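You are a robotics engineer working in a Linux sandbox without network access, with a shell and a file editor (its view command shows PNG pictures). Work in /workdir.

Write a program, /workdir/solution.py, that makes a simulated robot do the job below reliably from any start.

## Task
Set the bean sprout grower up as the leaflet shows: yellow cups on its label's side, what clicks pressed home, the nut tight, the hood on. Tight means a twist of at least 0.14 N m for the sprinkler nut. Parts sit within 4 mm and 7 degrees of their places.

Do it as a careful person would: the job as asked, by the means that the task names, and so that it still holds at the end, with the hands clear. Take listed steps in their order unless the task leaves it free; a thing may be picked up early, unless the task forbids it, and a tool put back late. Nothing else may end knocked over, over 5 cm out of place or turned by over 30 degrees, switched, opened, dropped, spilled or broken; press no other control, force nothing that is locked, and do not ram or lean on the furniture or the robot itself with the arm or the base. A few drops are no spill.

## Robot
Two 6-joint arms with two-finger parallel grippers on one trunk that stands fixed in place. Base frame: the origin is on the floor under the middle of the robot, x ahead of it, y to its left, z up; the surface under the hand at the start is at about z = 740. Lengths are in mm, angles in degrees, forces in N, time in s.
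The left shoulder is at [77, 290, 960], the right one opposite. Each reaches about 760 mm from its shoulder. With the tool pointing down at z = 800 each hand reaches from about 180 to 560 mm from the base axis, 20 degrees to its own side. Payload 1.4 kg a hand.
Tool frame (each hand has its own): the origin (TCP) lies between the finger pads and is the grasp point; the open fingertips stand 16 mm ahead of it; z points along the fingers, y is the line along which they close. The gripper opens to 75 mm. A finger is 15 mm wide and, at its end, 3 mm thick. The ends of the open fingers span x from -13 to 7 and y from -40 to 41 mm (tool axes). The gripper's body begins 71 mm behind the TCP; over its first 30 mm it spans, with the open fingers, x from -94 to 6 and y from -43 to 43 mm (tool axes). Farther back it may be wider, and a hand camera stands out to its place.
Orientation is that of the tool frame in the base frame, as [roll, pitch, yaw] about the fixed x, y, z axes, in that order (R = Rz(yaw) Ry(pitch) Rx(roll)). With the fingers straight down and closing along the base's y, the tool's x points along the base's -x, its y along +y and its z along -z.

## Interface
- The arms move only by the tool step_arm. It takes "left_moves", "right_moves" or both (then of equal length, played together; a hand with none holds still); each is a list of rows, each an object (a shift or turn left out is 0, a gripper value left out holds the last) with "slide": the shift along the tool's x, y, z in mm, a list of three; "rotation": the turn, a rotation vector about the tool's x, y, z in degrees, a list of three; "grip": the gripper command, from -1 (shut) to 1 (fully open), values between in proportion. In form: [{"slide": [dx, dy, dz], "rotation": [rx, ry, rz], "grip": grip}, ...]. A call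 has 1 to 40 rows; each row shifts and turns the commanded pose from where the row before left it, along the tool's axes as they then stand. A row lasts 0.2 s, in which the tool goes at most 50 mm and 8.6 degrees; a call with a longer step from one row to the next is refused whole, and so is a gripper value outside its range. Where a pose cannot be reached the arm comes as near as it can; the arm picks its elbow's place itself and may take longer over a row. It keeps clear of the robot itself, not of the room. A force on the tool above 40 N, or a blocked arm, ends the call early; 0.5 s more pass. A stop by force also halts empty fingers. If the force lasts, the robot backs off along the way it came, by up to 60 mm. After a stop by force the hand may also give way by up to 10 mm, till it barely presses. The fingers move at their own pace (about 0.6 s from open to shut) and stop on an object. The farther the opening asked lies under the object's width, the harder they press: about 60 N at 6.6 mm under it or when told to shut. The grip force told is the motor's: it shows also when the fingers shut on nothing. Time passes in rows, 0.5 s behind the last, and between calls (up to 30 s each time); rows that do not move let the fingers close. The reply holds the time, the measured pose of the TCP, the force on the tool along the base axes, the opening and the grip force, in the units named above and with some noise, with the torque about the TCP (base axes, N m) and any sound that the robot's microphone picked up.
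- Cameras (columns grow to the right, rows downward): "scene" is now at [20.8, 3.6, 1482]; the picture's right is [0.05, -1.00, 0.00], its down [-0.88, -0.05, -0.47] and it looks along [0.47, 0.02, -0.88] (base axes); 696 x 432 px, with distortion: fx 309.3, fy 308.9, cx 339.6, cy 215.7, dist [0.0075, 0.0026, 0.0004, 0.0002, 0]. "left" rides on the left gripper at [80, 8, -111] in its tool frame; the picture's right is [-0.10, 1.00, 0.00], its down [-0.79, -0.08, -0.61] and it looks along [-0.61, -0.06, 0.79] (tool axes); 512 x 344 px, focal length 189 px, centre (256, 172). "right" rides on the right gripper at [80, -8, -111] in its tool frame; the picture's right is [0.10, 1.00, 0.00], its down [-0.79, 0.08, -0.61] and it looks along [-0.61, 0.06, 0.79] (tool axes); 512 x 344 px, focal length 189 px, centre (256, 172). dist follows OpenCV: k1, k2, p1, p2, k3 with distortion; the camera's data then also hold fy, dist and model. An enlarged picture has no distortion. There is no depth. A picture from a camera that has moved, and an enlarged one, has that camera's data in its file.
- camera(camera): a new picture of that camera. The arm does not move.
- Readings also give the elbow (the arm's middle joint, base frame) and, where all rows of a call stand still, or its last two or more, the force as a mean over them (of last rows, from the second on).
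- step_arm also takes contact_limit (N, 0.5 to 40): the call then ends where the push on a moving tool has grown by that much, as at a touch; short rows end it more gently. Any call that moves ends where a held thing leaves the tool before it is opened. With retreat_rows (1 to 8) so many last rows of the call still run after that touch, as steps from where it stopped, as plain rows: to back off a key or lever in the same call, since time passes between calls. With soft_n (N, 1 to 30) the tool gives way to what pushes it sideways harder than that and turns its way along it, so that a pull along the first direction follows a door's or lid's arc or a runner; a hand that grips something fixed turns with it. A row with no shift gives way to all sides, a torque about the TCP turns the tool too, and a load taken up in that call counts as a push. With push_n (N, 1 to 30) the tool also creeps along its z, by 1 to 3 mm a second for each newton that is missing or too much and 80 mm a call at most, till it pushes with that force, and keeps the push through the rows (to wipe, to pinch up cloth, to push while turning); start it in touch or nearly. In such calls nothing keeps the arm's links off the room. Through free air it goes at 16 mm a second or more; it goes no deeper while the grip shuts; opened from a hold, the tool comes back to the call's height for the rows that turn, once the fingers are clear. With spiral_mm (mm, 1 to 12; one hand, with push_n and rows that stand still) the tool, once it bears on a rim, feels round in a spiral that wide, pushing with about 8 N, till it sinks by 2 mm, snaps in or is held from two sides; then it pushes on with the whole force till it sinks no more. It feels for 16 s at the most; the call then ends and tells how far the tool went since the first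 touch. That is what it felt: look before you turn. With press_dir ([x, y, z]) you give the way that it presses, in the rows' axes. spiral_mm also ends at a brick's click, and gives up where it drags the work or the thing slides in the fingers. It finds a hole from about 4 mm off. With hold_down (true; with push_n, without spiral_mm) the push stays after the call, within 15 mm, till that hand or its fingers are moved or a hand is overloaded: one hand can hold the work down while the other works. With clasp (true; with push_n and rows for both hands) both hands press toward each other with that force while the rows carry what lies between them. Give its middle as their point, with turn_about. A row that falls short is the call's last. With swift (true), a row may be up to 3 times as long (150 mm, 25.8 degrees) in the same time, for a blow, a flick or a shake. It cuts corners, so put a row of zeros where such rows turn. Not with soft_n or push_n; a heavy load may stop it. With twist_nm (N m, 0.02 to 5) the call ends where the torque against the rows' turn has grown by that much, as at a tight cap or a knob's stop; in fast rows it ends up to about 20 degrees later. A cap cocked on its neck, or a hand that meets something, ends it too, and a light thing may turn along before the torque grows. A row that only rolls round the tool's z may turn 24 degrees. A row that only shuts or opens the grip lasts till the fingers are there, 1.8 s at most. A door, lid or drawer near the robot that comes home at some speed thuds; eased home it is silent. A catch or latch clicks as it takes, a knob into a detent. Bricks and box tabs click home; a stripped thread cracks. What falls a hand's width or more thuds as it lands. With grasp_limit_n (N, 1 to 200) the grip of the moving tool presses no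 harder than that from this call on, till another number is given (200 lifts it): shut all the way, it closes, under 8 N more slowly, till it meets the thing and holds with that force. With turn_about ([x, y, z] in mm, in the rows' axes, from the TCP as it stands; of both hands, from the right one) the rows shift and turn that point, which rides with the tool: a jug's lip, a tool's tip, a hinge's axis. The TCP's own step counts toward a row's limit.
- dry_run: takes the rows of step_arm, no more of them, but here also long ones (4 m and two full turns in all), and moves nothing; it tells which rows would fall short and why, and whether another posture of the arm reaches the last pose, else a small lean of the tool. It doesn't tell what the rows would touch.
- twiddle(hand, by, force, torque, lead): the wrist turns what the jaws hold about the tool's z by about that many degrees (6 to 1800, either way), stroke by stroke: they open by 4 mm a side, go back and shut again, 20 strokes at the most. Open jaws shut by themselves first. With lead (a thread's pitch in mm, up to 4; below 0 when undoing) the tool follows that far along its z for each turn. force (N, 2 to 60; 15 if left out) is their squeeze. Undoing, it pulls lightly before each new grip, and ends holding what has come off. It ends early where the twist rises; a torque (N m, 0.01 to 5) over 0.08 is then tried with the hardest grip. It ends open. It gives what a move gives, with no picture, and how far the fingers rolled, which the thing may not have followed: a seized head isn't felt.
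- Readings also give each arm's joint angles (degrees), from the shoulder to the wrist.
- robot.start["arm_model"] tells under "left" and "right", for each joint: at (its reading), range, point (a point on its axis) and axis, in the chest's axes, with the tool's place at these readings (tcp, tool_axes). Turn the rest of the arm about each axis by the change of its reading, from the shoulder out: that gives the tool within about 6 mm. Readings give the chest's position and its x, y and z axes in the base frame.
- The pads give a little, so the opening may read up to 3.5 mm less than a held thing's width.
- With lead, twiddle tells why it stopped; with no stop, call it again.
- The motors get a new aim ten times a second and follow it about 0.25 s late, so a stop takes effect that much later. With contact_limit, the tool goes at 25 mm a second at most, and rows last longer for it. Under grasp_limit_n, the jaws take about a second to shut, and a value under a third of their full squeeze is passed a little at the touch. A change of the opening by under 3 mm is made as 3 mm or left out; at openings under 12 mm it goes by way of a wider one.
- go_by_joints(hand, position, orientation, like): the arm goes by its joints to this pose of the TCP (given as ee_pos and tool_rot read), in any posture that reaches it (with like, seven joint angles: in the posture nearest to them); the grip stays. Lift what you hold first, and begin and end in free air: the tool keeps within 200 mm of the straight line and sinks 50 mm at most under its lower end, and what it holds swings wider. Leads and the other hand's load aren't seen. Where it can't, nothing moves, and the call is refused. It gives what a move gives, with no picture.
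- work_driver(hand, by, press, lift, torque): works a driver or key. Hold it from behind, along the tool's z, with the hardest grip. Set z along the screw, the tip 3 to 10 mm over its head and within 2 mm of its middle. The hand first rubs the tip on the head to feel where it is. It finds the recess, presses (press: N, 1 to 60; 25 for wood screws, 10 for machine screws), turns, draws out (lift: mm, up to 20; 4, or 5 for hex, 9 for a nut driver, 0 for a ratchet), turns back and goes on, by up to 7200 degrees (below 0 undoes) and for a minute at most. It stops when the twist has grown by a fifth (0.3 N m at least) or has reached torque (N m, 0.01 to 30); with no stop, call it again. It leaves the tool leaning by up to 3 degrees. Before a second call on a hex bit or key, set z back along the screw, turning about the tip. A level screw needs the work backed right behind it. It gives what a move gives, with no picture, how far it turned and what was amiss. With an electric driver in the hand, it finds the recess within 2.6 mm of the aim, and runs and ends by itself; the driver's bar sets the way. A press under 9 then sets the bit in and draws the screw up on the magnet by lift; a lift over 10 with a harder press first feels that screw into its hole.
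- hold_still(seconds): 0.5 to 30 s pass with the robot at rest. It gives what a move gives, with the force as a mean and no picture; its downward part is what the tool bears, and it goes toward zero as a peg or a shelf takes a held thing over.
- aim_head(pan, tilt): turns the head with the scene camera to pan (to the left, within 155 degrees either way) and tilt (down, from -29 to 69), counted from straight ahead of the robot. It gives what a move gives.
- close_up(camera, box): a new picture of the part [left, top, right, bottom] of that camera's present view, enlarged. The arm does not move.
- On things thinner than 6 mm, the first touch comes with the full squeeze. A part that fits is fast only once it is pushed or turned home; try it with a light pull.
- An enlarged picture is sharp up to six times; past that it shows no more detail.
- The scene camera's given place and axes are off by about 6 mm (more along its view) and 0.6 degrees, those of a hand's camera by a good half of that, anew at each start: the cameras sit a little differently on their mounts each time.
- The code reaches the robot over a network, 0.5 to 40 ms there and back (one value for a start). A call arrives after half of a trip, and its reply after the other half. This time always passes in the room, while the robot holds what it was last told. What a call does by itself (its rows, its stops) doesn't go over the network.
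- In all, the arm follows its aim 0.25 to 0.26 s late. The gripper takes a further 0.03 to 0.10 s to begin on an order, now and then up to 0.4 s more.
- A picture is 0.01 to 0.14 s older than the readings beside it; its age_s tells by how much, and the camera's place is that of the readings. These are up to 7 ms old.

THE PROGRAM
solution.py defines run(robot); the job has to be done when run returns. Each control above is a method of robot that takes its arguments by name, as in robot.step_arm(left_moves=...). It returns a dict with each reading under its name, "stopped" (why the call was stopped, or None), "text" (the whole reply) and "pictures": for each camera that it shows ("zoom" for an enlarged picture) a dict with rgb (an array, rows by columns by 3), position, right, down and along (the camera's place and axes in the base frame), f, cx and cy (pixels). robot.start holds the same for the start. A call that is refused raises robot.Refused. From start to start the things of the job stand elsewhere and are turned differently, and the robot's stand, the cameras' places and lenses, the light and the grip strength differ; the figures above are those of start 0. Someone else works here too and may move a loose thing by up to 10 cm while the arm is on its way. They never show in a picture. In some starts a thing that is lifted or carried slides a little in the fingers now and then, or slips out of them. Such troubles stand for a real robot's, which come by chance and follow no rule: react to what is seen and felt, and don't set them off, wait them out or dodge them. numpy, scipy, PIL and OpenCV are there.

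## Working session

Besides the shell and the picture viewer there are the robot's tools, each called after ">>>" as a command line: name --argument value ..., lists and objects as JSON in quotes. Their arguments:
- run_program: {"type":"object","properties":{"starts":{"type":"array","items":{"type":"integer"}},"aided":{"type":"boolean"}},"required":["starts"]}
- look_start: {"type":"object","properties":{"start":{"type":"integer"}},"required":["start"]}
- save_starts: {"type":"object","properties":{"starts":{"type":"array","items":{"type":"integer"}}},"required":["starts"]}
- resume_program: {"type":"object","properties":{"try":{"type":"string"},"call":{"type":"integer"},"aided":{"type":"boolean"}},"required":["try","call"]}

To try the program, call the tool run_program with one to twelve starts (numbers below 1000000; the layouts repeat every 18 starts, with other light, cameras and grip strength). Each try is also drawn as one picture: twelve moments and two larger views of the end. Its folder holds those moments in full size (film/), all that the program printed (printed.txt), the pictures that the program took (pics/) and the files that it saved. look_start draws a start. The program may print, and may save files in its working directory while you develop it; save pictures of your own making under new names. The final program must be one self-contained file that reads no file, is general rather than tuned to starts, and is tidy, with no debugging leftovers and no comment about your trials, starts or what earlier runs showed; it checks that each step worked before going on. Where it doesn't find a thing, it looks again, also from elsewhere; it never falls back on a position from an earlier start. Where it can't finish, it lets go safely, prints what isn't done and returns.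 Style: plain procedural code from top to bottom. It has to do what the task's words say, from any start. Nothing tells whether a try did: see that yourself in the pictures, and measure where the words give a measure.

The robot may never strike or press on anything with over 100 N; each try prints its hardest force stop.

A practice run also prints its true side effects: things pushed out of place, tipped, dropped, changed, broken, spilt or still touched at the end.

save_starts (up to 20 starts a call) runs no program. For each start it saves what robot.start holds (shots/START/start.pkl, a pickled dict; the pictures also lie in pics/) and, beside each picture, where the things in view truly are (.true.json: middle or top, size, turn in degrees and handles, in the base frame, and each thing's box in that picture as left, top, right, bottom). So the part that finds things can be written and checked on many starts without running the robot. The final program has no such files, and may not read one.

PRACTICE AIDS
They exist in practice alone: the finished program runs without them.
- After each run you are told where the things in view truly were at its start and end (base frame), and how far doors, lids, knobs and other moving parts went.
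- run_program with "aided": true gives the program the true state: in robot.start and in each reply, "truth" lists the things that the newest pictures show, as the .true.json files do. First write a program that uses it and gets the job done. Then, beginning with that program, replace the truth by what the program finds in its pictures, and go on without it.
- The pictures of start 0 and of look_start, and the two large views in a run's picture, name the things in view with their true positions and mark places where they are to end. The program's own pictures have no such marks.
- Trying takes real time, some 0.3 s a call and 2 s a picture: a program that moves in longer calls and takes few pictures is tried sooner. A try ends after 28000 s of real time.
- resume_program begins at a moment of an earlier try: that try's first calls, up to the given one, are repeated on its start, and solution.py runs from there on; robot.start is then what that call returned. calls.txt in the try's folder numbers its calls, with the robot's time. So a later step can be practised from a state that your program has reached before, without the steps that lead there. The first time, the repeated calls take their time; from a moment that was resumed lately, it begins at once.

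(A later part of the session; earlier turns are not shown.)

```bash
cd /workdir; cat src/3_parts.py src/4_arm.py
```

```text
# ---------------------------------------------------------------- the parts (origin: middle of the underside)

CORNERS = [(1, 1), (1, -1), (-1, 1), (-1, -1)]
QUARTERS = [frame(R=turn(2, a)) for a in (0, 90, 180, 270)]
BAR = np.array([(5.8, 4), (4.75, 5), (-4.75, 5), (-5.8, 4), (-5.8, -4), (-4.75, -5), (4.75, -5), (5.8, -4)])
SPOKE = loft([np.c_[np.full(8, x), size * BAR + [0, 5]] for x, size in ((11.5, 1), (44, 1), (45, 0.8), (45, 0))], True)
SHAPES = {
    'robot': block(163, 443, 700, 860),
    'board': block(169, 408.4, -9.5, 0),
    'basket': loft([rounded(142 - inset, 106 - inset, 25 - inset, z) for inset, z in ((20, 0), (0, 0), (0, 80), (3, 80), (3, 3))]),
    'leaflet': block(1, 208, 0, 312),
    'tank': join(square([(0, 0), (92, 0), (92, 37), (85, 37), (85, 48.3), (83.4, 51), (82, 51), (82, 6), (0, 6)]),
                 square([(25, 6), (23.6, 6), (23.6, 13), (21.4, 13), (21.4, 6), (20, 6)]),
                 lathe([(0, 6), (5, 6), (5, 13.7), (3.6, 16.1), (0, 16.1)], at=(0, -48), sides=20),
                 *[block(6, 6, 6, 39.5, (76 * a, 76 * b)) for a, b in CORNERS]),
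    'cap': lathe([(4, 8), (5.5, 8), (5.5, 0), (11, 0), (11, 17), (8, 20), (0, 20)]),
    'pump': join(square([(0, 0), (18, 0), (20, 2), (20, 20), (9, 20)]),
                 lathe([(14, 20), (13.1, 20), (13.1, 30), (8.7, 30), (8.7, 18), (0, 18)])),
    'deck': join(square([(78, 0), (79.5, 0), (79.5, 4.5), (78, 4.5)]),
                 lathe([(16, 4.5), (15, 4.5), (15, 30), (8.5, 30), (8.5, 0)]),
                 *[loft([oblong(39.75, 39.75, 0, (39.75 * a, 39.75 * b), 8), ring(26.1, 0, 32, (40 * a, 40 * b), 45),
                         ring(26.1, 4.5, 32, (40 * a, 40 * b), 45), oblong(39.75, 39.75, 4.5, (39.75 * a, 39.75 * b), 8)])
                   for a, b in CORNERS]),
    'riser': lathe([(0, 0), (8, 0), (8, 82), (3.9, 82), (3.9, 106), (2.9, 107), (0, 107)], sides=24),
    'holder': lathe([(0, 0), (16.1, 0), (16.1, 20), (8.8, 20), (8.8, 0)]),
    'cup': lathe([(0, 0), (23, 0), (25, 11.4), (29.3, 11.4), (29.3, 15.5), (27.3, 15.5), (27.3, 55), (24.1, 55),
                  (24.1, 20), (0, 20)]),
    'weight': join(lathe([(0, 0), (23, 0), (23, 2.5), (0, 2.5)]),
                   lathe([(0, 2.5), (7.1, 2.5), (7.1, 12.6), (9.1, 18.3), (9.1, 27), (5, 30.4), (0, 31)], True, sides=20)),
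    'cross': join(lathe([(4.5, 4), (4.5, 0), (13.1, 0), (13.1, 10), (4.5, 10), (4.5, 4)]), *[moved(SPOKE, T) for T in QUARTERS]),
    'nut': join(lathe([(0, 0), (7, 0), (7, 3.6), (15, 3.6), (15, 14.6), (5, 14.6)], sides=10),
                lathe([(5.3, 14.61), (4.3, 14.61), (4.3, 13.6)], sides=20)),
    'hood': join(square([(83, 99.8), (90.5, 99.8), (90.5, 104.8), (81.9, 104.8), (81.9, 99.8), (83, 99.8)]),
                 square([(88, 0), (90.5, 0), (90.5, 11.8), (86.7, 11.8), (86.7, 0), (88, 0)]),
                 lathe([(0, 105), (12.2, 105), (12.2, 115.5), (14, 119.2), (14, 126.5), (7, 128.4), (0, 129)], True)),
}

# Solids to keep clear of: x, y, bottom, top, half length, half width, corner radius, wall (99: filled)
SOLIDS = {
    'robot': [(0, 0, 0, 860, 163, 445, 0, 999)] + [(60, y, 860, 1015, 61, 61, 61, 99) for y in (300, -300)],
    'table': [(0, 0, -60, 0, 900, 900, 0, 999)],
    'board': [(0, 0, -30, 0, 170, 410, 0, 999)],
    'basket': [(0, 0, 0, 82, 143, 107, 24, 999)],
    'leaflet': [(20, 0, 0, 312, 22, 210, 0, 99)],
    'peg': [(0, 0, 0, 20, 4.5, 4.5, 4.5, 99)],
    'tank': [(0, 0, 0, 37, 92, 92, 0, 10), (0, 0, 0, 51, 85, 85, 0, 3), (0, 0, 0, 6, 92, 92, 0, 99),
             (0, 0, 0, 13, 23.6, 23.6, 0, 2.2)],
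    'cap': [(0, 0, 0, 20, 11, 11, 11, 99)],
    'pump': [(0, 0, 0, 20, 20, 20, 0, 99), (0, 0, 20, 30, 13.1, 13.1, 13.1, 99)],
    'deck': [(0, 0, 0, 4.5, 79.5, 79.5, 0, 99), (0, 0, 0, 30, 15, 15, 15, 99)],
    'riser': [(0, 0, 0, 82, 8, 8, 8, 99), (0, 0, 82, 107, 4, 4, 4, 99)],
    'holder': [(0, 0, 0, 20, 16, 16, 16, 99)],
    'cup': [(0, 0, 0, 55, 27.3, 27.3, 27.3, 3.2), (0, 0, 0, 33, 27.3, 27.3, 27.3, 99)],
    'weight': [(0, 0, 0, 3, 23, 23, 23, 99), (0, 0, 0, 31, 9.1, 9.1, 9.1, 99)],
    'cross': [(0, 0, 0, 10, 45, 5.6, 0, 99), (0, 0, 0, 10, 5.6, 45, 0, 99), (0, 0, 0, 10, 13.2, 13.2, 13.2, 99)],
    'nut': [(0, 0, 0, 15, 14.3, 14.3, 14.3, 99)],
    'hood': [(0, 0, 0, 105, 90.5, 90.5, 0, 99), (0, 0, 105, 129, 13.9, 13.9, 13.9, 99)],
}

# width: between the pads; tips: height of the fingertips on the part; waist: height of the pads to turn it over;
# out: from the part's axis to the pads; facets: the turn from one grip to the next; squeeze: N; free: lift that frees it;
# repeat: turn that leaves it the same; entry: how far above its seat it starts to engage; play: how far off it may come down;
# weight: N
PARTS = {
    'cap': dict(width=22, tips=4, waist=10, out=0, facets=5, squeeze=30, free=10, repeat=5, entry=9.3, play=0.8, weight=0),
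    'pump': dict(width=26.2, tips=21, waist=27, out=0, facets=5, squeeze=50, free=10, repeat=90, entry=6.2, play=1.0, weight=0),
    'deck': dict(width=30, tips=9, waist=19, out=0, facets=5, squeeze=50, free=12, repeat=90, entry=11.5, play=1.0, weight=0),
    'riser': dict(width=16, tips=55, waist=55, out=0, facets=5, squeeze=50, free=28, repeat=5, entry=44, play=0.5, weight=0),
    'cup': dict(width=54.6, tips=33, waist=38, out=0, facets=5, squeeze=20, free=10, repeat=5, entry=11.4, play=1.2, weight=0),
    'weight': dict(width=18.2, tips=13, waist=22, out=0, facets=5, squeeze=30, free=10, repeat=5, entry=15, play=0.8, weight=0),
    'cross': dict(width=11.2, tips=-1, waist=6, out=28, facets=90, squeeze=50, free=15, repeat=90, entry=25, play=0.5, weight=0),
    'nut': dict(width=28.5, tips=3, waist=8.5, out=0, facets=36, squeeze=30, free=10, repeat=1, entry=7.5, play=0.5, weight=0),
    'hood': dict(width=28, tips=112, waist=122, out=0, facets=5, squeeze=60, free=10, repeat=90, entry=14, play=1.0, weight=2.7),
}
CLICKING = ('cap', 'pump', 'riser')

# The fingers' sections: z, far x, outer and inner face (from the pad), near x
FINGER = np.array([(-58, -94, 30, 5, 6), (-45, -65, 20.4, 4, 6), (-30, -45, 14.1, 2, 6), (-15, -28, 7.7, 0.35, 6),
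                   (-4.2, -22, 5.5, 0.45, 6), (3, -16, 4.3, 0.25, 6), (11.1, -9, 2.9, 0.35, 6), (16, -7, 2.95, 0.8, 4.2)])


def fingers(width, grow=0.0):
    rings = np.array([[[near + grow, outer + grow, z], [far - grow, inner + 0.5 + grow, z], [far - grow, inner - grow, z],
                       [near - 0.5 + grow, inner - grow, z]] for z, far, outer, inner, near in FINGER[int(grow == 0):]])
    rings = rings + [0, width / 2, grow]
    rings = np.concatenate([rings, np.tile(rings[-1].mean(0), (1, 4, 1))])
    return join(loft(rings, True), loft(rings[:, ::-1] * [1, -1, 1], True))


def hand_balls(hand, width):
    """Balls (x, y, z, radius) that fill the fingers, the gripper, its camera and the wrist."""
    balls = [(-44, 0, -135, 32), (-44, 0, -166, 55), (-44, 0, -240, 50), (90, 9 * SIDE[hand], -121, 17)]
    balls += [(x, 6 * SIDE[hand], -122, 9) for x in (10, 25, 40, 55, 70)]
    balls += [(x, y, -86, 18) for x in (-80, -56, -32, -8) for y in (-29, 0, 29)]
    for z in (14.2, 9, 3, -4, -12, -22, -33, -45, -58):
        far, outer, near = (np.interp(z, FINGER[:, 0], FINGER[:, k]) for k in (1, 2, 4))
        r = outer / 2 + 0.3
        for x in np.linspace(far + r, near - r, 3 if z > 0 else 4):
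            balls += [(x, side * (width / 2 + r), z, r) for side in (1, -1)]
    return np.array(balls)


def part_balls(kind):
    """Small balls on the rims of a part."""
    rims = [oblong(a - 2, b - 2, z, (x, y), 1 + int(max(a, b) / 14)) if corner == 0 else ring(a - 2, z, 8, (x, y))
            for x, y, low, high, a, b, corner, _ in SOLIDS[kind] for z in np.linspace(low + 2, high - 2, 2 + int((high - low) / 40))]
    return np.pad(np.concatenate(rims), ((0, 0), (0, 1)), constant_values=2)


def gaps(poses, balls, things):
    """For each pose of the balls, the least distance to each of the things."""
    points = poses[:, None, :3, 3] + balls[:, :3] @ poses[:, :3, :3].transpose(0, 2, 1)
    least = np.full((len(poses), len(things)), 99.0)
    for k, thing in enumerate(things):
        p = apply(inv(thing['pose']), points)
        for x, y, low, high, a, b, corner, wall in thing['solids']:
            u, v = np.abs(p[..., 0] - x) - a + corner, np.abs(p[..., 1] - y) - b + corner
            side = np.hypot(np.maximum(u, 0), np.maximum(v, 0)) + np.minimum(np.maximum(u, v), 0) - corner
            side, up = np.maximum(side, -side - wall), np.maximum(p[..., 2] - high, low - p[..., 2])
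            gap = np.hypot(np.maximum(side, 0), np.maximum(up, 0)) + np.minimum(np.maximum(side, up), 0)
            least[:, k] = np.minimum(least[:, k], (gap - balls[:, 3]).min(1))
    return least

# ---------------------------------------------------------------- moving the soft arms

ARMS, THINGS, SCENE, HEARD = {}, {}, {}, []
STIFFNESS = np.array([80, 80, 80, 10, 10, 10.0])     # N m per radian
MOST_SAG = np.array([0.3, 1.2, 1.2, 1.2, 0.6, 0.5])     # degrees
UP = np.array([0, 0, 1.0])
PADS = np.array([0, 0, 9.0])                            # the middle of the finger pads in the tool's frame


class Trouble(Exception):
    """A step did not go as it should."""


def told_pose(reply, hand):
    return frame(reply[hand + '_ee_pos'], Rotation.from_euler('xyz', reply[hand + '_tool_rot'], degrees=True).as_matrix())


def new_arm(robot, hand):
    """q: joints as read; aim: as ordered; sag and band: middle and half width of the lag that friction leaves;
    bias: what the readings of the joints and the arm's place are off by, and spread its covariance;
    astray: the robot may be aiming elsewhere than ordered."""
    T, view = told_pose(robot.start, hand), make_view(robot.start['pictures'][hand])
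    q, mount = inverse(hand, T)[0], inv(T) @ view['pose']
    return dict(robot=robot, hand=hand, q=q, aim=q, width=robot.start[hand + '_width'], held=None, grip=None,
                ready=False, astray=True, tried=[],
                sag=np.array([0, -0.2, -0.1, 0, 0, 0]), band=np.array([0.2, 1.3, 0.62, 0.75, 0.55, 0.6]),
                bias=np.zeros(9), spread=np.diag(np.square([1.2, 1.2, 1.2, 2.2, 2.2, 3.5, 6, 6, 4])),
                told_mount=mount, mount=mount, mount_score=0.5, lens=view)


def tool(arm, q=None):
    """Where the tool truly is, at the present or other joint readings."""
    return shifted(forward(arm['hand'], (arm['q'] if q is None else q) + arm['bias'][:6]), arm['bias'][6:])


def joints(arm, T):
    """The joint readings that bring the tool to these poses or next to them, and the room that is left
    (degrees to a joint's limit; 2 mm of stretch count as one)."""
    q, stretch = inverse(arm['hand'], shifted(T, -arm['bias'][6:]))
    q = q - arm['bias'][:6]
    room = np.minimum(np.minimum(q - JOINT_LOW, JOINT_HIGH - q).min(-1), stretch / 2 - 4)
    return np.clip(q + np.maximum(24 - q[..., 2:3], 0) * [0, -0.5, 1, -0.5, 0, 0], JOINT_LOW, JOINT_HIGH), room


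def rates(arm, point, q=None):
    """How a point that rides with the tool moves (mm) and the tool turns (degrees), per degree of each joint."""
    J = jacobian(arm['hand'], (arm['q'] if q is None else q) + arm['bias'][:6], point - arm['bias'][6:])
    return np.vstack([np.radians(J[:3]), J[3:]])


def wind_up(arm, q, point, force):
    """How far the joints' aim has to lead them to put an upward force on a point that rides with the tool."""
    return np.degrees(np.degrees(rates(arm, point, q)[2]) * force / 1000 / STIFFNESS)


def lag(arm, q, push=0):
    """The middle of the joints' lag behind their aim, while the hand bears its load and pushes down."""
    weight = 0 if arm['held'] is None else PARTS[arm['held']['kind']]['weight']
    return arm['sag'] + wind_up(arm, q, apply(tool(arm, q), PADS), weight - push)


def order(arm, control, **arguments):
    try:
        reply = getattr(arm['robot'], control)(**arguments)
    except arm['robot'].Refused as refusal:
        arm['astray'] = True
        raise Trouble('%s was refused: %s' % (control, refusal))
    for each in ARMS.values():
        each['q'] = inverse(each['hand'], told_pose(reply, each['hand']))[0]
        each['width'], each['twist'] = reply[each['hand'] + '_width'], reply[each['hand'] + '_moment'][2]
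        each['squeeze'] = reply[each['hand'] + '_finger_force']
        each['astray'] |= control == 'go_by_joints' or bool(reply['stopped'])       # these reset both arms' aims
    HEARD.extend(word for word in ('pop', 'snap', 'click') if word in str(reply.get('heard')))
    log_reply(arm, control, reply)  #D
    return reply


def relax(arm):
    """Set the arm's aim to where it is. Close to its own body the robot refuses that, and the arm stays astray."""
    arm['aim'] = arm['q'] + lag(arm, arm['q'])
    T = forward(arm['hand'], arm['aim'])
    try:
        order(arm, 'go_by_joints', hand=arm['hand'], position=T[:3, 3].tolist(),
              orientation=Rotation.from_matrix(T[:3, :3]).as_euler('xyz', degrees=True).tolist())
        arm['astray'] = False
    except Trouble as trouble:
        print('The %s arm stays astray: %s' % (arm['hand'], trouble))


def send(arm, aims, width=None, pressing=False, **how):
    """Order the joints through these aims, and the fingers to a width."""
    rows, pose = [], forward(arm['hand'], arm['aim'])
    for aim in aims:
        step = inv(pose) @ forward(arm['hand'], aim)
        elbow_pace = np.clip((min(aim[2], arm['aim'][2]) - 15) / 6.5, 1.5, 12)      # a stretched arm swings when hurried
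        count = 1 + int(max(np.linalg.norm(step[:3, 3]) / 44, np.linalg.norm(rotvec(step[:3, :3])) / 7.6,
                            abs(aim[2] - arm['aim'][2]) / elbow_pace))
        for T in forward(arm['hand'], np.linspace(arm['aim'], aim, count + 1)[1:]):
            step, pose = (inv(pose) @ T).round(9), T
            rows.append(dict(slide=step[:3, 3].tolist(), rotation=rotvec(step[:3, :3]).tolist()))
        arm['aim'] = aim
    if width is not None:
        rows[0]['grip'] = float(np.clip(width / 37.5 - 1, -1, 1))
    # the robot's guard cuts short, without a word, an order that comes too near its body
    arm['astray'] |= gaps(forward(arm['hand'], aims), hand_balls(arm['hand'], arm['width']), named('robot')).min() < 4
    for k in range(0, len(rows), 40):
        reply = order(arm, 'step_arm', **{arm['hand'] + '_moves': rows[k:k + 40]}, **how)
        if reply['stopped']:
            relax(arm)
            if pressing:
                break
            raise Trouble('the %s arm was stopped: %s' % (arm['hand'], reply['stopped']))
    if not pressing and (np.abs(arm['q'] - arm['aim']) > [5, 5, 5, 9, 9, 9]).any():
        relax(arm)
        raise Trouble('the %s arm fell short' % arm['hand'])


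def clicked():
    """Whether the last sound was that of a part going home."""
    return HEARD[-1:] in (['snap'], ['click'])


def popped():
    """Whether the last sound was that of a part coming out."""
    return HEARD[-1:] == ['pop']


def listen_anew():
    if clicked():
        HEARD.clear()


def learn_lag(arm, way):
    miss = np.clip(arm['aim'] - arm['q'] - lag(arm, arm['q']) - way * arm['band'], -1.5, 1.5) * np.abs(way) * (not arm['astray'])
    log_lag(arm, way)  #D
    arm['sag'] = np.clip(arm['sag'] + miss * np.where(np.abs(miss) > 0.35, 0.7, 0.35), -MOST_SAG, MOST_SAG)
    arm['band'] = np.maximum(arm['band'] + 0.1 * np.clip(miss, -0.3, 0.3) * way, 0.1)


def glide(arm, path, rest=2, width=None, free=True, push=0):
    """Take the joints along a path, each ordered ahead by its lag. free: nothing is touched at the end."""
    q, ahead, aims, run = arm['q'], arm['aim'] - arm['q'], [], np.zeros(6)
    for goal in path:
        way = np.sign(goal - q) * (np.abs(goal - q) > 0.02)
        ahead = np.where(way != 0, lag(arm, goal, push) + way * arm['band'], ahead)
        run = np.where(way * run < 0, 0, run) + goal - q
        aims.append(goal + ahead)
        q = goal
    send(arm, aims + aims[-1:] * rest, width)
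    if free:
        learn_lag(arm, np.sign(run) * (np.abs(run) > 0.6))


def straight(arm, T, stride=12, **how):
    """Move the tool along a straight line, stride mm a row."""
    here = tool(arm)
    step = inv(here) @ T
    count = 1 + int(max(np.linalg.norm(step[:3, 3]) / stride, np.linalg.norm(rotvec(step[:3, :3])) / 5))
    path, room = joints(arm, between(here, T, np.arange(1, count + 1) / count))
    if room.min() < -10:
        raise Trouble('out of the %s arm\'s reach' % arm['hand'])
    glide(arm, path, **how)


def settle(arm, T, tolerance=1.5):
    """Move the tool to a pose, and again where the pads come to rest too far off it."""
    for _ in range(4):
        straight(arm, T, 6)
        miss = apply(inv(T) @ tool(arm), PADS) - PADS
        note('miss', miss)  #D
        if np.abs(miss).max() < tolerance:
            return


def nudge(arm, step):
    """Turn some joints by a little while the others rest; a very small turn gets a run-up, to slide and not stick."""
    way, before, middle = np.sign(step), arm['q'], arm['q'] + lag(arm, arm['q'])
    small = way * (np.abs(step) < 0.45)
    run_up = [middle - small * (arm['band'] + 0.5)] * 2 if small.any() else []
    send(arm, run_up + [middle + step + way * arm['band']] * 4)
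    learn_lag(arm, np.where(way != 0, way, np.sign(arm['q'] - before) * (np.abs(arm['q'] - before) > 0.3)))


def press(arm, force):
    """Push straight down through the pads; a force of 0 takes the push off and leaves the load to what it stands on."""
    wind = wind_up(arm, arm['q'], apply(tool(arm), PADS), -force)
    aim = arm['q'] + arm['sag'] + wind + np.clip(4 * wind, -arm['band'], arm['band'])
    send(arm, list(np.linspace(arm['aim'], aim, 4)[1:]) + [aim], pressing=True)


def feel_in(arm):
    """Feel round in a spiral until the held part sinks, and push it on."""
    down = -tool(arm)[2, :3]
    order(arm, 'step_arm', **{arm['hand'] + '_moves': [{}] * 5}, push_n=12, spiral_mm=4, press_dir=down.tolist())
    relax(arm)


def set_fingers(arm, width, squeeze=200):
    send(arm, [arm['aim']], width, grasp_limit_n=squeeze)


# ---------------------------------------------------------------- finding a way

def in_the_way(arm, *leave_out):
    return [t for t in THINGS.values() if t['kind'] != 'robot' and not any(t is other for other in (arm['held'], *leave_out))]


def clearance(arm, poses, balls, things):
    """For each pose the gaps to the things and, last, to the robot's body as its guard reckons it from the readings."""
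    as_read = forward(arm['hand'], joints(arm, poses)[0])
    return np.c_[gaps(poses, balls, things), gaps(as_read, balls, named('robot')) - 6]


def load_balls(arm):
    balls = hand_balls(arm['hand'], arm['width'])
    if arm['held'] is None:
        return balls
    load = part_balls(arm['held']['kind'])
    return np.vstack([balls, np.c_[apply(inv(arm['grip']), load[:, :3]), load[:, 3]]])


def backed_off(arm, T):
    """Joint angles for the pose itself, for poses above it and nearer the shoulder, and with the shoulder raised."""
    inward = np.r_[unit(shoulder(arm['hand'])[:2] - T[:2, 3]), 0]
    q, room = joints(arm, shifted(T, np.array([up * UP + back * inward for up in (0, 35, 70, 110, 150, 200)
                                                for back in (0, 50, 120, -50)])))
    return np.vstack([q[:1], q[1:][room[1:] > 2], q[0] - np.outer([6, 11, 17], np.eye(6)[1])])


def spaced(arm, corners, stride):
    """Joint angles along the corners, the tool at most stride mm and a few degrees from one to the next."""
    poses, path = tool(arm, np.array(corners)), []
    for a, b, A, B in zip(corners, corners[1:], poses, poses[1:]):
        count = max(np.linalg.norm(B[:3, 3] - A[:3, 3]) / stride, np.linalg.norm(rotvec(A[:3, :3].T @ B[:3, :3])) / 7,
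                    np.abs(b - a).max() / 9)
        path += list(np.linspace(a, b, int(np.ceil(count)) + 1)[1:])
    return np.array([corners[0]] + path)


def travel(arm, T, width=None, margin=22):
    """Take the tool to a pose by the shortest of some ways that keep clear of everything."""
    goal, room = joints(arm, T)
    if room < -10:
        raise Trouble('out of the %s arm\'s reach' % arm['hand'])
    if arm['astray']:
        relax(arm)
    balls, things = load_balls(arm), in_the_way(arm)
    if width is not None:
        balls = np.vstack([balls, hand_balls(arm['hand'], width)])
    ends = np.array([tool(arm), T])
    end_gaps = clearance(arm, ends, balls, things)

    def shortfall(a, b):
        poses = tool(arm, spaced(arm, [a, b], 16))
        away = np.linalg.norm(poses[:, None, :3, 3] - ends[:, :3, 3], axis=2)
        wanted = np.minimum((end_gaps + 0.3 * away[..., None] - 2).min(1), margin)
        return max(0, (wanted - clearance(arm, poses, balls, things)).max())

    outs, ins = backed_off(arm, ends[0]), backed_off(arm, T)
    out_points, in_points = tool(arm, outs)[:, :3, 3], tool(arm, ins)[:, :3, 3]
    length = (np.linalg.norm(out_points - ends[0, :3, 3], axis=1)[:, None] + np.linalg.norm(in_points - T[:3, 3], axis=1)
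              + np.linalg.norm(out_points[:, None] - in_points, axis=2))
    lack = np.maximum.outer([shortfall(arm['q'], q) for q in outs], [shortfall(q, goal) for q in ins])
    best, best_cost = None, np.inf
    for k in np.argsort(length + 60 * lack, axis=None)[:150]:
        i, j = np.unravel_index(k, length.shape)
        if length[i, j] + 60 * lack[i, j] >= best_cost:
            break
        lack[i, j] = max(lack[i, j], shortfall(outs[i], ins[j]))
        if length[i, j] + 60 * lack[i, j] < best_cost:
            best, best_cost = (i, j), length[i, j] + 60 * lack[i, j]
    note('travel', arm['hand'], T[:3, 3], 'len %.0f lack %.1f' % (length[best], lack[best]))  #D
    if lack[best] > margin - 6:
        raise Trouble('no free way for the %s arm' % arm['hand'])
    path = spaced(arm, [arm['q'], outs[best[0]], ins[best[1]], goal], 40 if arm['held'] is None else 28)
    arm['sag'] = arm['sag'] / 2
    glide(arm, [*path[1:-1], *(goal + share * (path[-2:][0] - goal) for share in (0.4, 0.12, 0))], width=width, free=False)
    if arm['astray']:
        relax(arm)


def park(arm):
    T = tool_pose([230, 480 * SIDE[arm['hand']], 1020], 0, 0)
    if np.linalg.norm(tool(arm)[:3, 3] - T[:3, 3]) > 40:
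        travel(arm, T)


def park_others(arm):
    for other in ARMS.values():
        if other is not arm:
            park(other)
```

```bash
cd /workdir; cat src/5_look.py src/6_survey.py
```

```text
# ---------------------------------------------------------------- looking with the hand cameras

def close_up(robot, camera, lens, pose, points, margin):
    """An enlarged picture that holds the points with margin mm around them."""
    seen = apply(inv(pose), points)
    seen[:, 2] = np.maximum(seen[:, 2], 30)
    uv, pad, size = pixels(lens, seen), margin * lens['f'] / seen[:, 2:], lens['size']
    low, high = np.clip((uv - pad).min(0), 0, size), np.clip((uv + pad).max(0), 0, size)
    half = size / 2 * max(((high - low) / size).max(), 1 / 6)
    middle = np.clip((low + high) / 2, half, size - half)
    return robot.close_up(camera=camera, box=np.r_[middle - half, middle + half].round().astype(int).tolist())['pictures']['zoom']


def hand_view(arm, points, margin):
    picture = close_up(arm['robot'], arm['hand'], arm['lens'], tool(arm) @ arm['mount'], points, margin)
    view = make_view(picture)
    arm['q'] = inverse(arm['hand'], view['pose'] @ inv(arm['told_mount']))[0]
    view['pose'] = tool(arm) @ arm['mount']
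    return view


def scene_view(points, margin):
    return make_view(close_up(SCENE['robot'], 'scene', SCENE['lens'], SCENE['pose'], points, margin), SCENE['pose'])


def outline(thing):
    return apply(thing['pose'], part_balls(thing['kind'])[:, :3])


def faces_of(things):
    return np.concatenate([np.zeros((0, 3, 3))] + [apply(t['pose'], SHAPES[t['kind']]['faces']) for t in things
                                                   if t['kind'] in SHAPES and t['kind'] != 'board'])


def hand_faces(arm):
    return apply(tool(arm), join(fingers(arm['width'], 0.8), block(50, 52, -101, -58, (-42, 0)))['faces'])


def screens(arm, *wanted):
    """The faces that may hide the wanted things from the hand's camera."""
    if arm['held'] is not None:
        arm['held']['pose'] = tool(arm) @ inv(arm['grip'])
    others = [t for t in THINGS.values() if not any(t is w for w in wanted)
              and (t['kind'] == 'robot' or np.linalg.norm(t['pose'][:3, 3] - tool(arm)[:3, 3]) < 300)]
    return np.concatenate([hand_faces(arm), faces_of(others)])


def find_mount(arm):
    """Learn from the open fingers where the camera truly sits on the hand."""
    view = hand_view(arm, apply(tool(arm), [[0, -38, 16], [0, 38, 16], [0, 0, -25]]), 10)
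    guesses = [tool(arm) @ frame(depth * unit(arm['mount'][:3, 3])) for depth in range(-16, 17, 2)]
    T, score, _ = locate(view, fingers(arm['width']), guesses, 13, [3, 3, 3, 0.25, 0.25, 0.25], keep=len(guesses))
    show('mount', view, [(fingers(arm['width']), T)], None, score, (inv(tool(arm)) @ T)[:3, 3])  #D
    if score > arm['mount_score']:
        arm['mount'], arm['mount_score'] = inv(T) @ view['pose'], score


def bias_rates(arm, T):
    """How a pose seen by the hand's camera changes with the arm's bias, along and about its own axes."""
    H = np.c_[rates(arm, T[:3, 3]), np.eye(6)[:, :3]]
    return np.vstack([T[:3, :3].T @ H[:3], T[:3, :3].T @ H[3:]])


def sight(arm, view, shape, expected, doubt, blockers, least=0.35, gate=np.inf):
    """Find a shape in the hand's view near its expected pose, and learn the arm's bias from where it shows."""
    doubt = np.asarray(doubt, float)
    spread = arm['spread'] + np.diag(np.square([0.15, 0.2, 0.2, 0.3, 0.3, 0.3, 0.3, 0.3, 0.3]))
    H = bias_rates(arm, expected)
    scatter = H @ spread @ H.T + np.diag(doubt ** 2)
    size = np.sqrt(np.diag(scatter))
    draws = np.random.default_rng(0).multivariate_normal(np.zeros(6), scatter, int(np.clip(4 * size.max() ** 2, 6, 40)))
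    guesses = [expected] + [expected @ frame(d[:3], rotmat(d[3:])) for d in draws]
    T, score, info = locate(view, shape, guesses, 6 + 2.5 * size[:3].max(), 1.5 * size, blockers, 2 + len(draws) // 8, 5)
    show('sight', view, [(shape, T)], blockers, score, (inv(expected) @ T)[:3, 3], rotvec((inv(expected) @ T)[:3, :3]), size)  #D
    if score < least:
        return None
    miss = inv(expected) @ T
    noise = np.linalg.inv(info + 1e-4 * np.eye(6)) + np.diag(np.square([0.5, 0.5, 0.5, 0.2, 0.2, 0.2]))
    miss, trust = np.r_[miss[:3, 3], rotvec(miss[:3, :3])], np.linalg.inv(scatter + noise)
    note('chi %.1f' % (miss @ trust @ miss))  #D
    if miss @ trust @ miss > gate:
        return None
    gain = spread @ H.T @ trust
    arm['bias'] = arm['bias'] - gain @ miss
    arm['spread'] = spread - gain @ H @ spread
    seen, view['pose'] = inv(view['pose']) @ T, tool(arm) @ arm['mount']
    return view['pose'] @ seen


def fitted():
    """The tank, and then all that sits in it."""
    return sorted((t for t in THINGS.values() if t['fitted']), key=lambda t: t['kind'] != 'tank')


def shape_of(group):
    """Things as one shape, in the frame of the first."""
    return join(*[moved(SHAPES[t['kind']], inv(group[0]['pose']) @ t['pose']) for t in group])


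def move_along(group, T):
    """Give the first of some things a new pose; the others go with it."""
    shift = T @ inv(group[0]['pose'])
    for thing in group:
        thing['pose'] = shift @ thing['pose']


def sight_grower(arm, around, margin=25):
    """Find the tank with all that is in it."""
    for doubt in ([1, 1, 1, 0.2, 0.2, 0.5], [10, 10, 4, 2, 2, 5]):
        view = hand_view(arm, around, margin)
        T = sight(arm, view, shape_of(fitted()), SCENE['tank'], doubt, screens(arm, *fitted()))
        if T is not None:
            move_along(fitted(), T)
            return view
    raise Trouble('the %s hand does not see the tank' % arm['hand'])


def heading(T):
    return np.degrees(np.arctan2(T[1, 0], T[0, 0]))


def check_load(arm):
    """See how the held part sits in the fingers; where it is not as it was, seek it more widely."""
    thing, pads = arm['held'], frame([0, 0, 9])
    shape = moved(SHAPES[thing['kind']], inv(pads) @ inv(arm['grip']))
    axis, best = arm['grip'][2, :3], (None, 0)
    for doubt, count in ((1, 5), (4, 40)):
        arm['held']['pose'] = tool(arm) @ inv(arm['grip'])
        view, blockers = hand_view(arm, outline(thing), 4 + 4 * doubt), screens(arm, thing)
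        draws = np.random.default_rng(0).normal(size=(count, 3)) * doubt * [1.5, 1.5, 0.5]
        guesses = [tool(arm) @ pads @ frame([0, 0, c], turn(1, a) @ rotmat(b * axis)) for a, b, c in [(0, 0, 0), *draws]]
        F, score, info = locate(view, shape, guesses, 4 * doubt, np.array([1, 0.5, 1, 0.7, 2, 1.5]) * doubt, blockers, 2 + doubt)
        slide = inv(tool(arm) @ pads) @ F
        show('load', view, [(shape, F)], blockers, score, slide[:3, 3], rotvec(slide[:3, :3]), np.sqrt(np.diag(np.linalg.inv(info + 1e-2 * np.eye(6)))), arm['width'], DEV['reply'][arm['hand'] + '_finger_force'])  #D
        if score > best[1] + 0.03:
            best = slide, score
        if score > 0.55:
            break
    if best[1] < 0.3:
        raise Trouble('the %s is not seen in the fingers' % thing['name'])
    arm['grip'] = arm['grip'] @ pads @ inv(best[0]) @ inv(pads)
    thing['pose'] = tool(arm) @ inv(arm['grip'])
    return view

# ---------------------------------------------------------------- finding the things

TABLE, BOARD = 740.0, 749.0
# hue, saturation and brightness (the grey board's is 1), each from and to
COLOURS = {'yellow': (32, 58, 0.42, 1, 0.35, 9), 'green': (75, 145, 0.3, 1, 0.15, 9), 'blue': (200, 240, 0.33, 1, 0.2, 9),
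           'red': (-18, 9, 0.42, 1, 0.3, 9), 'orange': (14, 32, 0.5, 1, 0.7, 9), 'white': (10, 72, 0.05, 0.28, 0.8, 9),
           'black': (-60, 300, 0, 0.3, 0, 0.5), 'brown': (0, 40, 0.15, 1, 0.15, 9), 'ground': (-60, 300, 0, 0.25, 0.5, 9)}
# name: colour, number, and about the area that it shows (square mm)
KIT = {'tank': ('brown', 1, 36000), 'hood': ('brown', 1, 40000), 'deck': ('white', 1, 15000), 'green cup': ('green', 2, 3600),
       'yellow cup': ('yellow', 2, 3400), 'cross': ('blue', 1, 2000), 'riser': ('blue', 1, 950), 'weight': ('white', 4, 1400),
       'pump': ('black', 1, 2100), 'nut': ('orange', 1, 750), 'cap': ('red', 1, 520)}


def add(name, pose):
    kind = name.split()[-1]
    key = next(key for key in (name + "'" * n for n in range(99)) if key not in THINGS)
    THINGS[key] = dict(name=name, kind=kind, pose=pose, solids=SOLIDS[kind], fitted=False)
    return THINGS[key]


def named(name):
    return [t for t in THINGS.values() if t['name'] == name]


def forget(thing):
    del THINGS[next(key for key, t in THINGS.items() if t is thing)]


def half_height(kind):
    return max(solid[3] for solid in SOLIDS[kind]) / 2


def centre(thing):
    return apply(thing['pose'], [0, 0, half_height(thing['kind'])])


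def tilt(T):
    return np.degrees(np.arccos(np.clip(T[..., 2, 2], -1, 1)))


def levelled(T, z):
    return frame([T[0, 3], T[1, 3], z], turn(2, heading(T)))


def lattice(xs, ys, zs):
    return np.stack(np.meshgrid(xs, ys, zs, indexing='ij'), -1).reshape(-1, 3).astype(float)


def sample(view, image, points):
    """The image's values where the points show, and which of them are in the picture."""
    seen = apply(inv(view['pose']), points)
    uv = pixels(view, seen).round().astype(int)
    inside = np.clip(uv, 0, view['size'] - 1)
    return image[inside[..., 1], inside[..., 0]], (uv == inside).all(-1) & (seen[..., 2] > 20)


def in_sight(eye, points, things):
    """Which points have a free line to the eye."""
    along = points[:, None] + np.arange(8, 330, 9)[:, None] * unit(eye - points)[:, None]
    free = gaps(frame(along.reshape(-1, 3)), np.zeros((1, 4)), things).min(1, initial=9) > 0
    return free.reshape(len(points), -1).all(1)


def grey_of(view):
    """The colour that the board has in a wide view."""
    tones, inside = sample(view, view['tone'], apply(THINGS['board']['pose'], lattice(range(-160, 161, 10), range(-400, 401, 10), 0)))
    tones = tones[inside] if inside.sum() > 50 else view['tone'].reshape(-1, 3)
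    hues = tones / tones.sum(1, keepdims=True)
    return np.median(tones[np.argsort(np.abs(hues - 1 / 3).sum(1) + (tones.mean(1) < 70))[:len(tones) // 2]], 0)


def painted(view, colour):
    hsv = cv2.cvtColor(np.float32((view['tone'] - 14) / (view['grey'] - 14)), cv2.COLOR_RGB2HSV)
    hsv[..., 0] = (hsv[..., 0] + 60) % 360 - 60
    return ((hsv >= COLOURS[colour][::2]) & (hsv <= COLOURS[colour][1::2])).all(2).astype(np.uint8)


def silhouette(view, faces):
    seen, mask = apply(inv(view['pose']), faces).reshape(-1, 3), np.zeros(view['size'][::-1], np.uint8)
    if seen[:, 2].min() > 10:
        cv2.fillConvexPoly(mask, cv2.convexHull(pixels(view, seen).round().astype(np.int32)), 1)
    return cv2.dilate(mask, np.ones((5, 5), np.uint8)) > 0


def halves(board):
    return [scene_view(apply(board, oblong(200, 340, 0, (20, y))), 0) for y in (280, -280)]


def find_board(view):
    """Find the grey board by its border on the greener table, and set the scene camera level on it."""
    spots, greenness = lattice(range(280, 660, 6), range(-260, 261, 6), BOARD), np.log(view['tone']) @ [-0.5, 1, -0.5]
    options = []
    for R in turn(2, np.arange(-15, 16, 3)):
        inner, outer = (sample(view, greenness, spots[:, None] + oblong(170 + d, 410 + d, 0, per_side=24) @ R.T)[0] for d in (-9, 9))
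        step = np.clip(outer - inner, -0.1, 0.1).mean(1)
        options.append((step.max(), frame(spots[step.argmax()], R)))
    T, SCENE['pose'] = max(options, key=lambda option: option[0])[1], view['pose']
    T, score, _ = refine(halves(T), SHAPES['board'], T, [20, 20, 8, 1, 1, 2], faces_of([THINGS['robot']]),
                         (10, 10, 8, 6, 4, 3, 2, 2), count=600)
    show('board', view, [(SHAPES['board'], T)], None, score, T[:3, 3], rotvec(T[:3, :3]))  #D
    if score < 0.15:
        raise Trouble('the board is not seen')
    eye = view['pose'][:3, 3]
    fix = frame(eye, rotmat(np.degrees(np.cross(T[:3, 2], UP)))) @ frame(-eye)
    fix = shifted(fix, (BOARD - (fix @ T)[2, 3]) * UP)
    add('board', levelled(fix @ T, BOARD))
    SCENE['pose'] = view['pose'] = fix @ view['pose']


def sweep(view, kind, height, turns, count=3):
    """The likeliest poses of a large thing that stands on a level, by its edges."""
    spots, scores, C = lattice(range(230, 860, 8), range(-700, 701, 8), height), [], inv(view['pose'])
    for R in turns:
        points, directions = edge_points(view, SHAPES[kind], frame([500, 0, height], R), count=70, margin=999)
        seen = np.float32(apply(C, spots))[:, None] + np.float32(points @ R.T @ C[:3, :3].T)
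        along = np.float32(directions @ R.T @ C[:3, :3].T)
        tangent = along[:, :2] * seen[..., 2:] - seen[..., :2] * along[:, 2:]
        way = np.round(np.arctan2(tangent[..., 0], -tangent[..., 1]) * 12 / np.pi).astype(int) % 12
        at = np.clip(pixels(view, seen) + 1.5, 0, view['size'] + 1).astype(int)
        scores.append(edge_maps(view, 3)[way, at[..., 1], at[..., 0]].mean(1))
    best, which = np.max(scores, 0), np.argmax(scores, 0)
    for _ in range(count):
        k = best.argmax()
        yield frame(spots[k], turns[which[k]])
        best[np.linalg.norm(spots - spots[k], axis=1) < 40] = -9


def patches(view, name):
    """Where patches of a part's colour lie that may be that part, each with a rank (low is likely)."""
    colour, _, area = KIT[name]
    mask, known, around = painted(view, colour), False, painted(view, 'ground')
    for thing in THINGS.values():
        if thing['kind'] in SHAPES and thing['kind'] != 'board':
            hull = silhouette(view, faces_of([thing]))
            known = known | hull
            if thing['name'] not in KIT or KIT[thing['name']][0] == colour:
                mask[hull] = 0
    _, _, boxes, middles = cv2.connectedComponentsWithStats(cv2.morphologyEx(mask, cv2.MORPH_OPEN, np.ones((2, 2))))
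    found, eye = [], view['pose'][:3, 3]
    for (left, top, wide, high, size), (u, v) in zip(boxes[1:], middles[1:]):
        ray = view['pose'][:3, :3] @ np.r_[([u, v] - view['centre']) / view['f'], 1]
        depth = (BOARD + 0.9 * half_height(name.split()[-1]) - eye[2]) / min(ray[2], -0.05)
        point, share, pad = eye + depth * ray, size * (depth / view['f']) ** 2 / area, int(25 * view['f'] / depth)
        if 0.04 < share < 4 and 140 < point[0] < 900 and abs(point[1]) < 850:
            ground = around[max(top - pad, 0):top + high + pad, max(left - pad, 0):left + wide + pad].mean()
            found.append((abs(np.log(share)) + known[int(v), int(u)] + 8 * max(0.3 - ground, 0), point))
    return found


def resting(kind, T, eye):
    """Slide a pose to where the part lies on something: seen from afar, along the line of sight to the
    farthest such place in view; seen from close by, straight up or down."""
    middle, things = apply(T, [0, 0, half_height(kind)]), [t for t in THINGS.values() if t['kind'] not in ('robot', 'hood')]
    far = np.linalg.norm(middle - eye) > 500
    shifts = np.arange(-220, 90, 0.7)[:, None] * unit(middle - eye) if far else np.arange(-40, 25, 0.5)[:, None] * -UP
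    supports = [t for t in things if t['fitted'] or t['kind'] in ('table', 'board', 'deck')]
    free = gaps(shifted(T, shifts), part_balls(kind), supports).min(1) > -0.3
    shifts = shifts[:-1][free[:-1] & ~free[1:] & (middle[2] + shifts[:-1, 2] > TABLE)]
    if len(shifts) == 0:
        return shifted(T, 999 * UP)
    shown = shifts[in_sight(eye, middle + shifts + 6 * UP, supports)]
    return shifted(T, shown[-1] if len(shown) else shifts[-1])


def standing_out(view, name, shape, T, blockers):
    """How much more of a part's colour the view shows on the shape than round it."""
    faces, mask = apply(inv(view['pose']) @ T, shape['faces']), painted(view, KIT[name][0])
    middles = faces.mean(1)
    area = np.maximum(-(np.cross(faces[:, 1] - faces[:, 0], faces[:, 2] - faces[:, 0]) * middles).sum(1), 0)
    middles = middles[np.searchsorted(np.cumsum(area), (np.arange(80) + 0.5) / 80 * area.sum())]
    middles = middles[~hidden(middles, apply(inv(view['pose']), blockers))]
    if len(middles) == 0:
        return 0.0
    middle = faces.mean((0, 1))
    around = middle + ring(np.linalg.norm(faces - middle, axis=2).max() + 6, 0, 40)
    on, beside = (sample(view, mask, apply(view['pose'], points))[0].mean() for points in (middles, around))
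    return on - beside


def identify(view, name, middle, reach, blockers, yaws=None):
    """Fit a part near a point, upright or else lying any way. Gives its pose and how sure that is."""
    kind, eye, found = name.split()[-1], view['pose'][:3, 3], []
    down = frame([0, 0, -half_height(kind)])
    shape, repeat = moved(SHAPES[kind], down), 36 if kind == 'nut' else PARTS[kind]['repeat']
    standing = join(shape, moved(SHAPES['holder'], down)) if kind == 'riser' else shape
    upright = turn(2, np.arange(0, repeat, 9) if yaws is None else yaws)
    leaning = rotmat(np.random.default_rng(0).normal(size=(50, 3)) * [16, 16, 0]) @ turn(2, 37 * np.arange(50))
    tumbled = Rotation.random(260 if repeat == 90 else 130, random_state=0).as_matrix()
    enough = 0.55 if kind in ('hood', 'deck', 'riser') else 0.92 if kind == 'cap' else 0.75
    depth = 0.03 * np.linalg.norm(middle - eye) + 8

    def drawn(form, T, blockers, margin):
        return len(np.unique(pixels(view, apply(inv(view['pose']) @ T, edge_points(view, form, T, blockers, 900, margin)[0])) // 4, axis=0))

    for form, turns, slant in ((standing, upright, 0.3), (shape, leaning, 8), (shape, tumbled, 12)):
        for T, score, _ in fits(view, form, frame(middle, turns), reach, [depth] * 3 + [slant, slant, 6], blockers, 2 + len(turns) // 12):
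            length = drawn(form, T, blockers, -3)
            raw = score; sup = weakest_support(view, form, T, blockers); col = standing_out(view, name, shape, T, blockers)  #D
            score = min(score, 1.6 * weakest_support(view, form, T, blockers))
            score *= 1 if kind == 'hood' else np.clip(standing_out(view, name, shape, T, blockers) / 0.3, 0, 1)
            score *= min(length / (0.65 * drawn(form, T, None, 999) + 10), 1)
            found.append((score * length ** 0.5 * (1 - slant / 120), score, T))
            DEV[id(T)] = 'raw %.2f sup %.2f col %.2f' % (raw, sup, col)  #D
        _, score, T = max(found, key=lambda fit: fit[0])
        if score > enough:
            break
    why = DEV[id(T)]; [DEV.pop(id(f[2]), 0) for f in found]  #D
    if kind == 'cross' and tilt(T) > 90:
        T = T @ frame(R=turn(0, 180))
    T = (levelled(T, T[2, 3]) if tilt(T) < 6 else T) @ down
    rest = resting(kind, T, eye)
    furniture = [t for t in THINGS.values() if t['kind'] in ('robot', 'basket', 'leaflet')]
    if (rest[2, 3] > 900 or np.linalg.norm(rest[:3, 3] - T[:3, 3]) > 1.5 * depth
            or gaps(rest[None], part_balls(kind), furniture).min() < -15):
        why += ' IMPLAUSIBLE %.2f' % score  #D
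        score = 0
    show(kind, view, [(SHAPES[kind], rest)], blockers, score, rest[:3, 3], 'tilt %.0f' % tilt(T), 'depth %.1f' % (T[2, 3] - rest[2, 3]), why)  #D
    return T if kind == 'cross' and T[2, 3] > rest[2, 3] else rest, score - 0.2 * (kind == 'cap')


def look_for(name, views, look, least):
    """Enlarge the likeliest patches in the views, until all parts of this name are found or no patch is left."""
    tried, radius = [], 8 + np.sqrt(KIT[name][2])
    while name in missing() and len(tried) < 3 + 2 * KIT[name][1]:
        ranked = sorted((patch for view in views for patch in patches(view, name)), key=lambda patch: patch[0])
        points = [point for _, point in ranked if all(np.linalg.norm(point - other) > 12 for other in tried)]
        if not points:
            return
        tried.append(points[0])
        view, blockers = look(points[0][None], 18 + radius)
        view['grey'] = views[0]['grey']
        T, score = identify(view, name, points[0], 8 + 0.4 * radius, blockers)
        if score > least and all(np.linalg.norm(T[:3, 3] - other['pose'][:3, 3]) > 15 for other in named(name)):
            add(name, T)


def scene_look(points, margin):
    """An enlarged scene picture, and what may hide things in it; the edge of the robot's body is given some room."""
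    return scene_view(points, margin), np.concatenate([faces_of(THINGS.values()), SHAPES['robot']['faces'] + [14, 0, 0]])


def find_tank(view):
    """Find the tank. Its white spigot tells on which side the label is."""
    for guess in sweep(view, 'tank', BOARD, turn(2, np.arange(0, 90, 6)), 4):
        near, blockers = scene_look(apply(guess, oblong(92, 92, 40)), 45)
        T, score, _ = locate(near, SHAPES['tank'], [guess], 16, [8, 8, 1, 0.1, 0.1, 3], blockers)
        show('tank', near, [(SHAPES['tank'], T)], blockers, score, T[:3, 3], heading(T))  #D
        if score > 0.4:
            spigots = [sample(near, near['tone'], apply(T @ Q, ring(2, 16, 8, (0, -48))))[0].mean() for Q in QUARTERS]
            SCENE['tank'] = levelled(T @ QUARTERS[np.argmax(spigots)], BOARD)
            add('tank', SCENE['tank'])['fitted'] = True
            return
    raise Trouble('the tank is not seen')


def missing():
    return [name for name, (_, number, _) in KIT.items() if len(named(name)) < number]


def find_furniture(view):
    for kind, turns in (('basket', turn(2, np.arange(0, 180, 6))), ('leaflet', turn(2, np.arange(-30, 31, 3)) @ turn(1, 29.5))):
        found = [refine([view], SHAPES[kind], T, [8, 8, 2, 0.3, 0.3, 2], None, (5, 4, 3, 2)) for T in sweep(view, kind, TABLE, turns)]
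        T, score, _ = max(found, key=lambda fit: fit[1])
        show(kind, view, [(SHAPES[kind], T)], None, score)  #D
        if score > 0.35:
            add(kind, T)


def survey(names, least):
    """Find the missing parts of these names with the scene camera, and the first time all that stands fixed."""
    view = SCENE['lens'] = make_view(SCENE['robot'].camera(camera='scene')['pictures']['scene'], SCENE.get('pose'))
    if 'board' not in THINGS:
        find_board(view)
        find_furniture(view)
    if 'tank' not in THINGS:
        find_tank(view)
    view['grey'] = grey_of(view)
    for name in [name for name in missing() if name in names and name in ('hood', 'deck')]:
        for guess in sweep(view, name, BOARD, turn(2, np.arange(0, 90, 6))):
            middle = apply(guess, [0, 0, half_height(name)])
            near, blockers = scene_look(middle[None], 150)
            T, score = identify(dict(near, grey=view['grey']), name, middle, 16, blockers, [heading(guess)])
            if score > least:
                add(name, T)
                break
    views = [dict(half, grey=view['grey']) for half in halves(THINGS['board']['pose'])]
    for name in names:
        look_for(name, views, scene_look, least)
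    for name, stand in (('riser', 'holder'), ('cross', 'peg')):
        for thing in named(name):
            if stand not in THINGS and tilt(thing['pose']) < 6 and thing['pose'][2, 3] < BOARD + 14:
                add(stand, levelled(thing['pose'], BOARD))


def search(name, least):
    """Take a hand's camera to where it sees what the scene camera does not, and then over all the rest."""
    things = [t for t in THINGS.values() if t['kind'] not in ('table', 'board')]
    spots = apply(THINGS['board']['pose'], lattice(range(-195, 200, 30), range(-540, 601, 30), 14))
    spots = spots[gaps(frame(spots), np.zeros((1, 4)), things).min(1) > 0]
    worth = np.where(in_sight(SCENE['pose'][:3, 3], spots, things), 0.03, 1) * (1 + 2 * (np.abs(spots - spots.mean(0))[:, 1] < 450))
    hints = [point for rank, point in patches(SCENE['lens'], name) if rank < 2.5]
    spots, worth, options = np.vstack([spots, *hints]), np.r_[worth, [40] * len(hints)], []
    for arm in ARMS.values():
        points = lattice(range(270, 600, 80), SIDE[arm['hand']] * np.arange(0, 600, 110), 950)
        out = points - shoulder(arm['hand'])
        poses = np.concatenate([tool_pose(points, np.degrees(np.arctan2(out[:, 1], out[:, 0])) + swing, -5) for swing in (-50, 0, 50)])
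        for T in poses[(joints(arm, poses)[1] > 8) & (gaps(poses, hand_balls(arm['hand'], 75), things).min(1) > 35)]:
            eye = T @ arm['mount']
            seen = apply(inv(eye), spots)
            shown = (np.abs(seen[:, :2]) < seen[:, 2:] * [1.15, 0.75]).all(1) & (np.linalg.norm(seen, axis=1) < 400)
            shown[shown] = in_sight(eye[:3, 3], spots[shown], things) & ~hidden(seen[shown], apply(inv(arm['mount']), fingers(75, 4)['faces']))
            options.append((arm, T, shown))
    for _ in range(6):
        if name not in missing():
            return
        arm, T, shown = max(options, key=lambda option: worth[option[2]].sum())
        note('search', missing(), arm['hand'], T[:3, 3], heading(T), worth[shown].sum(), worth.sum())  #D
        worth[shown] *= 0.02
        park_others(arm)
        travel(arm, T, 75, 35)
        view = hand_view(arm, tool(arm)[None, :3, 3], 999)
        view['grey'] = grey_of(view)
        look_for(name, [view], lambda points, margin: (hand_view(arm, points, margin), screens(arm)), least)
```

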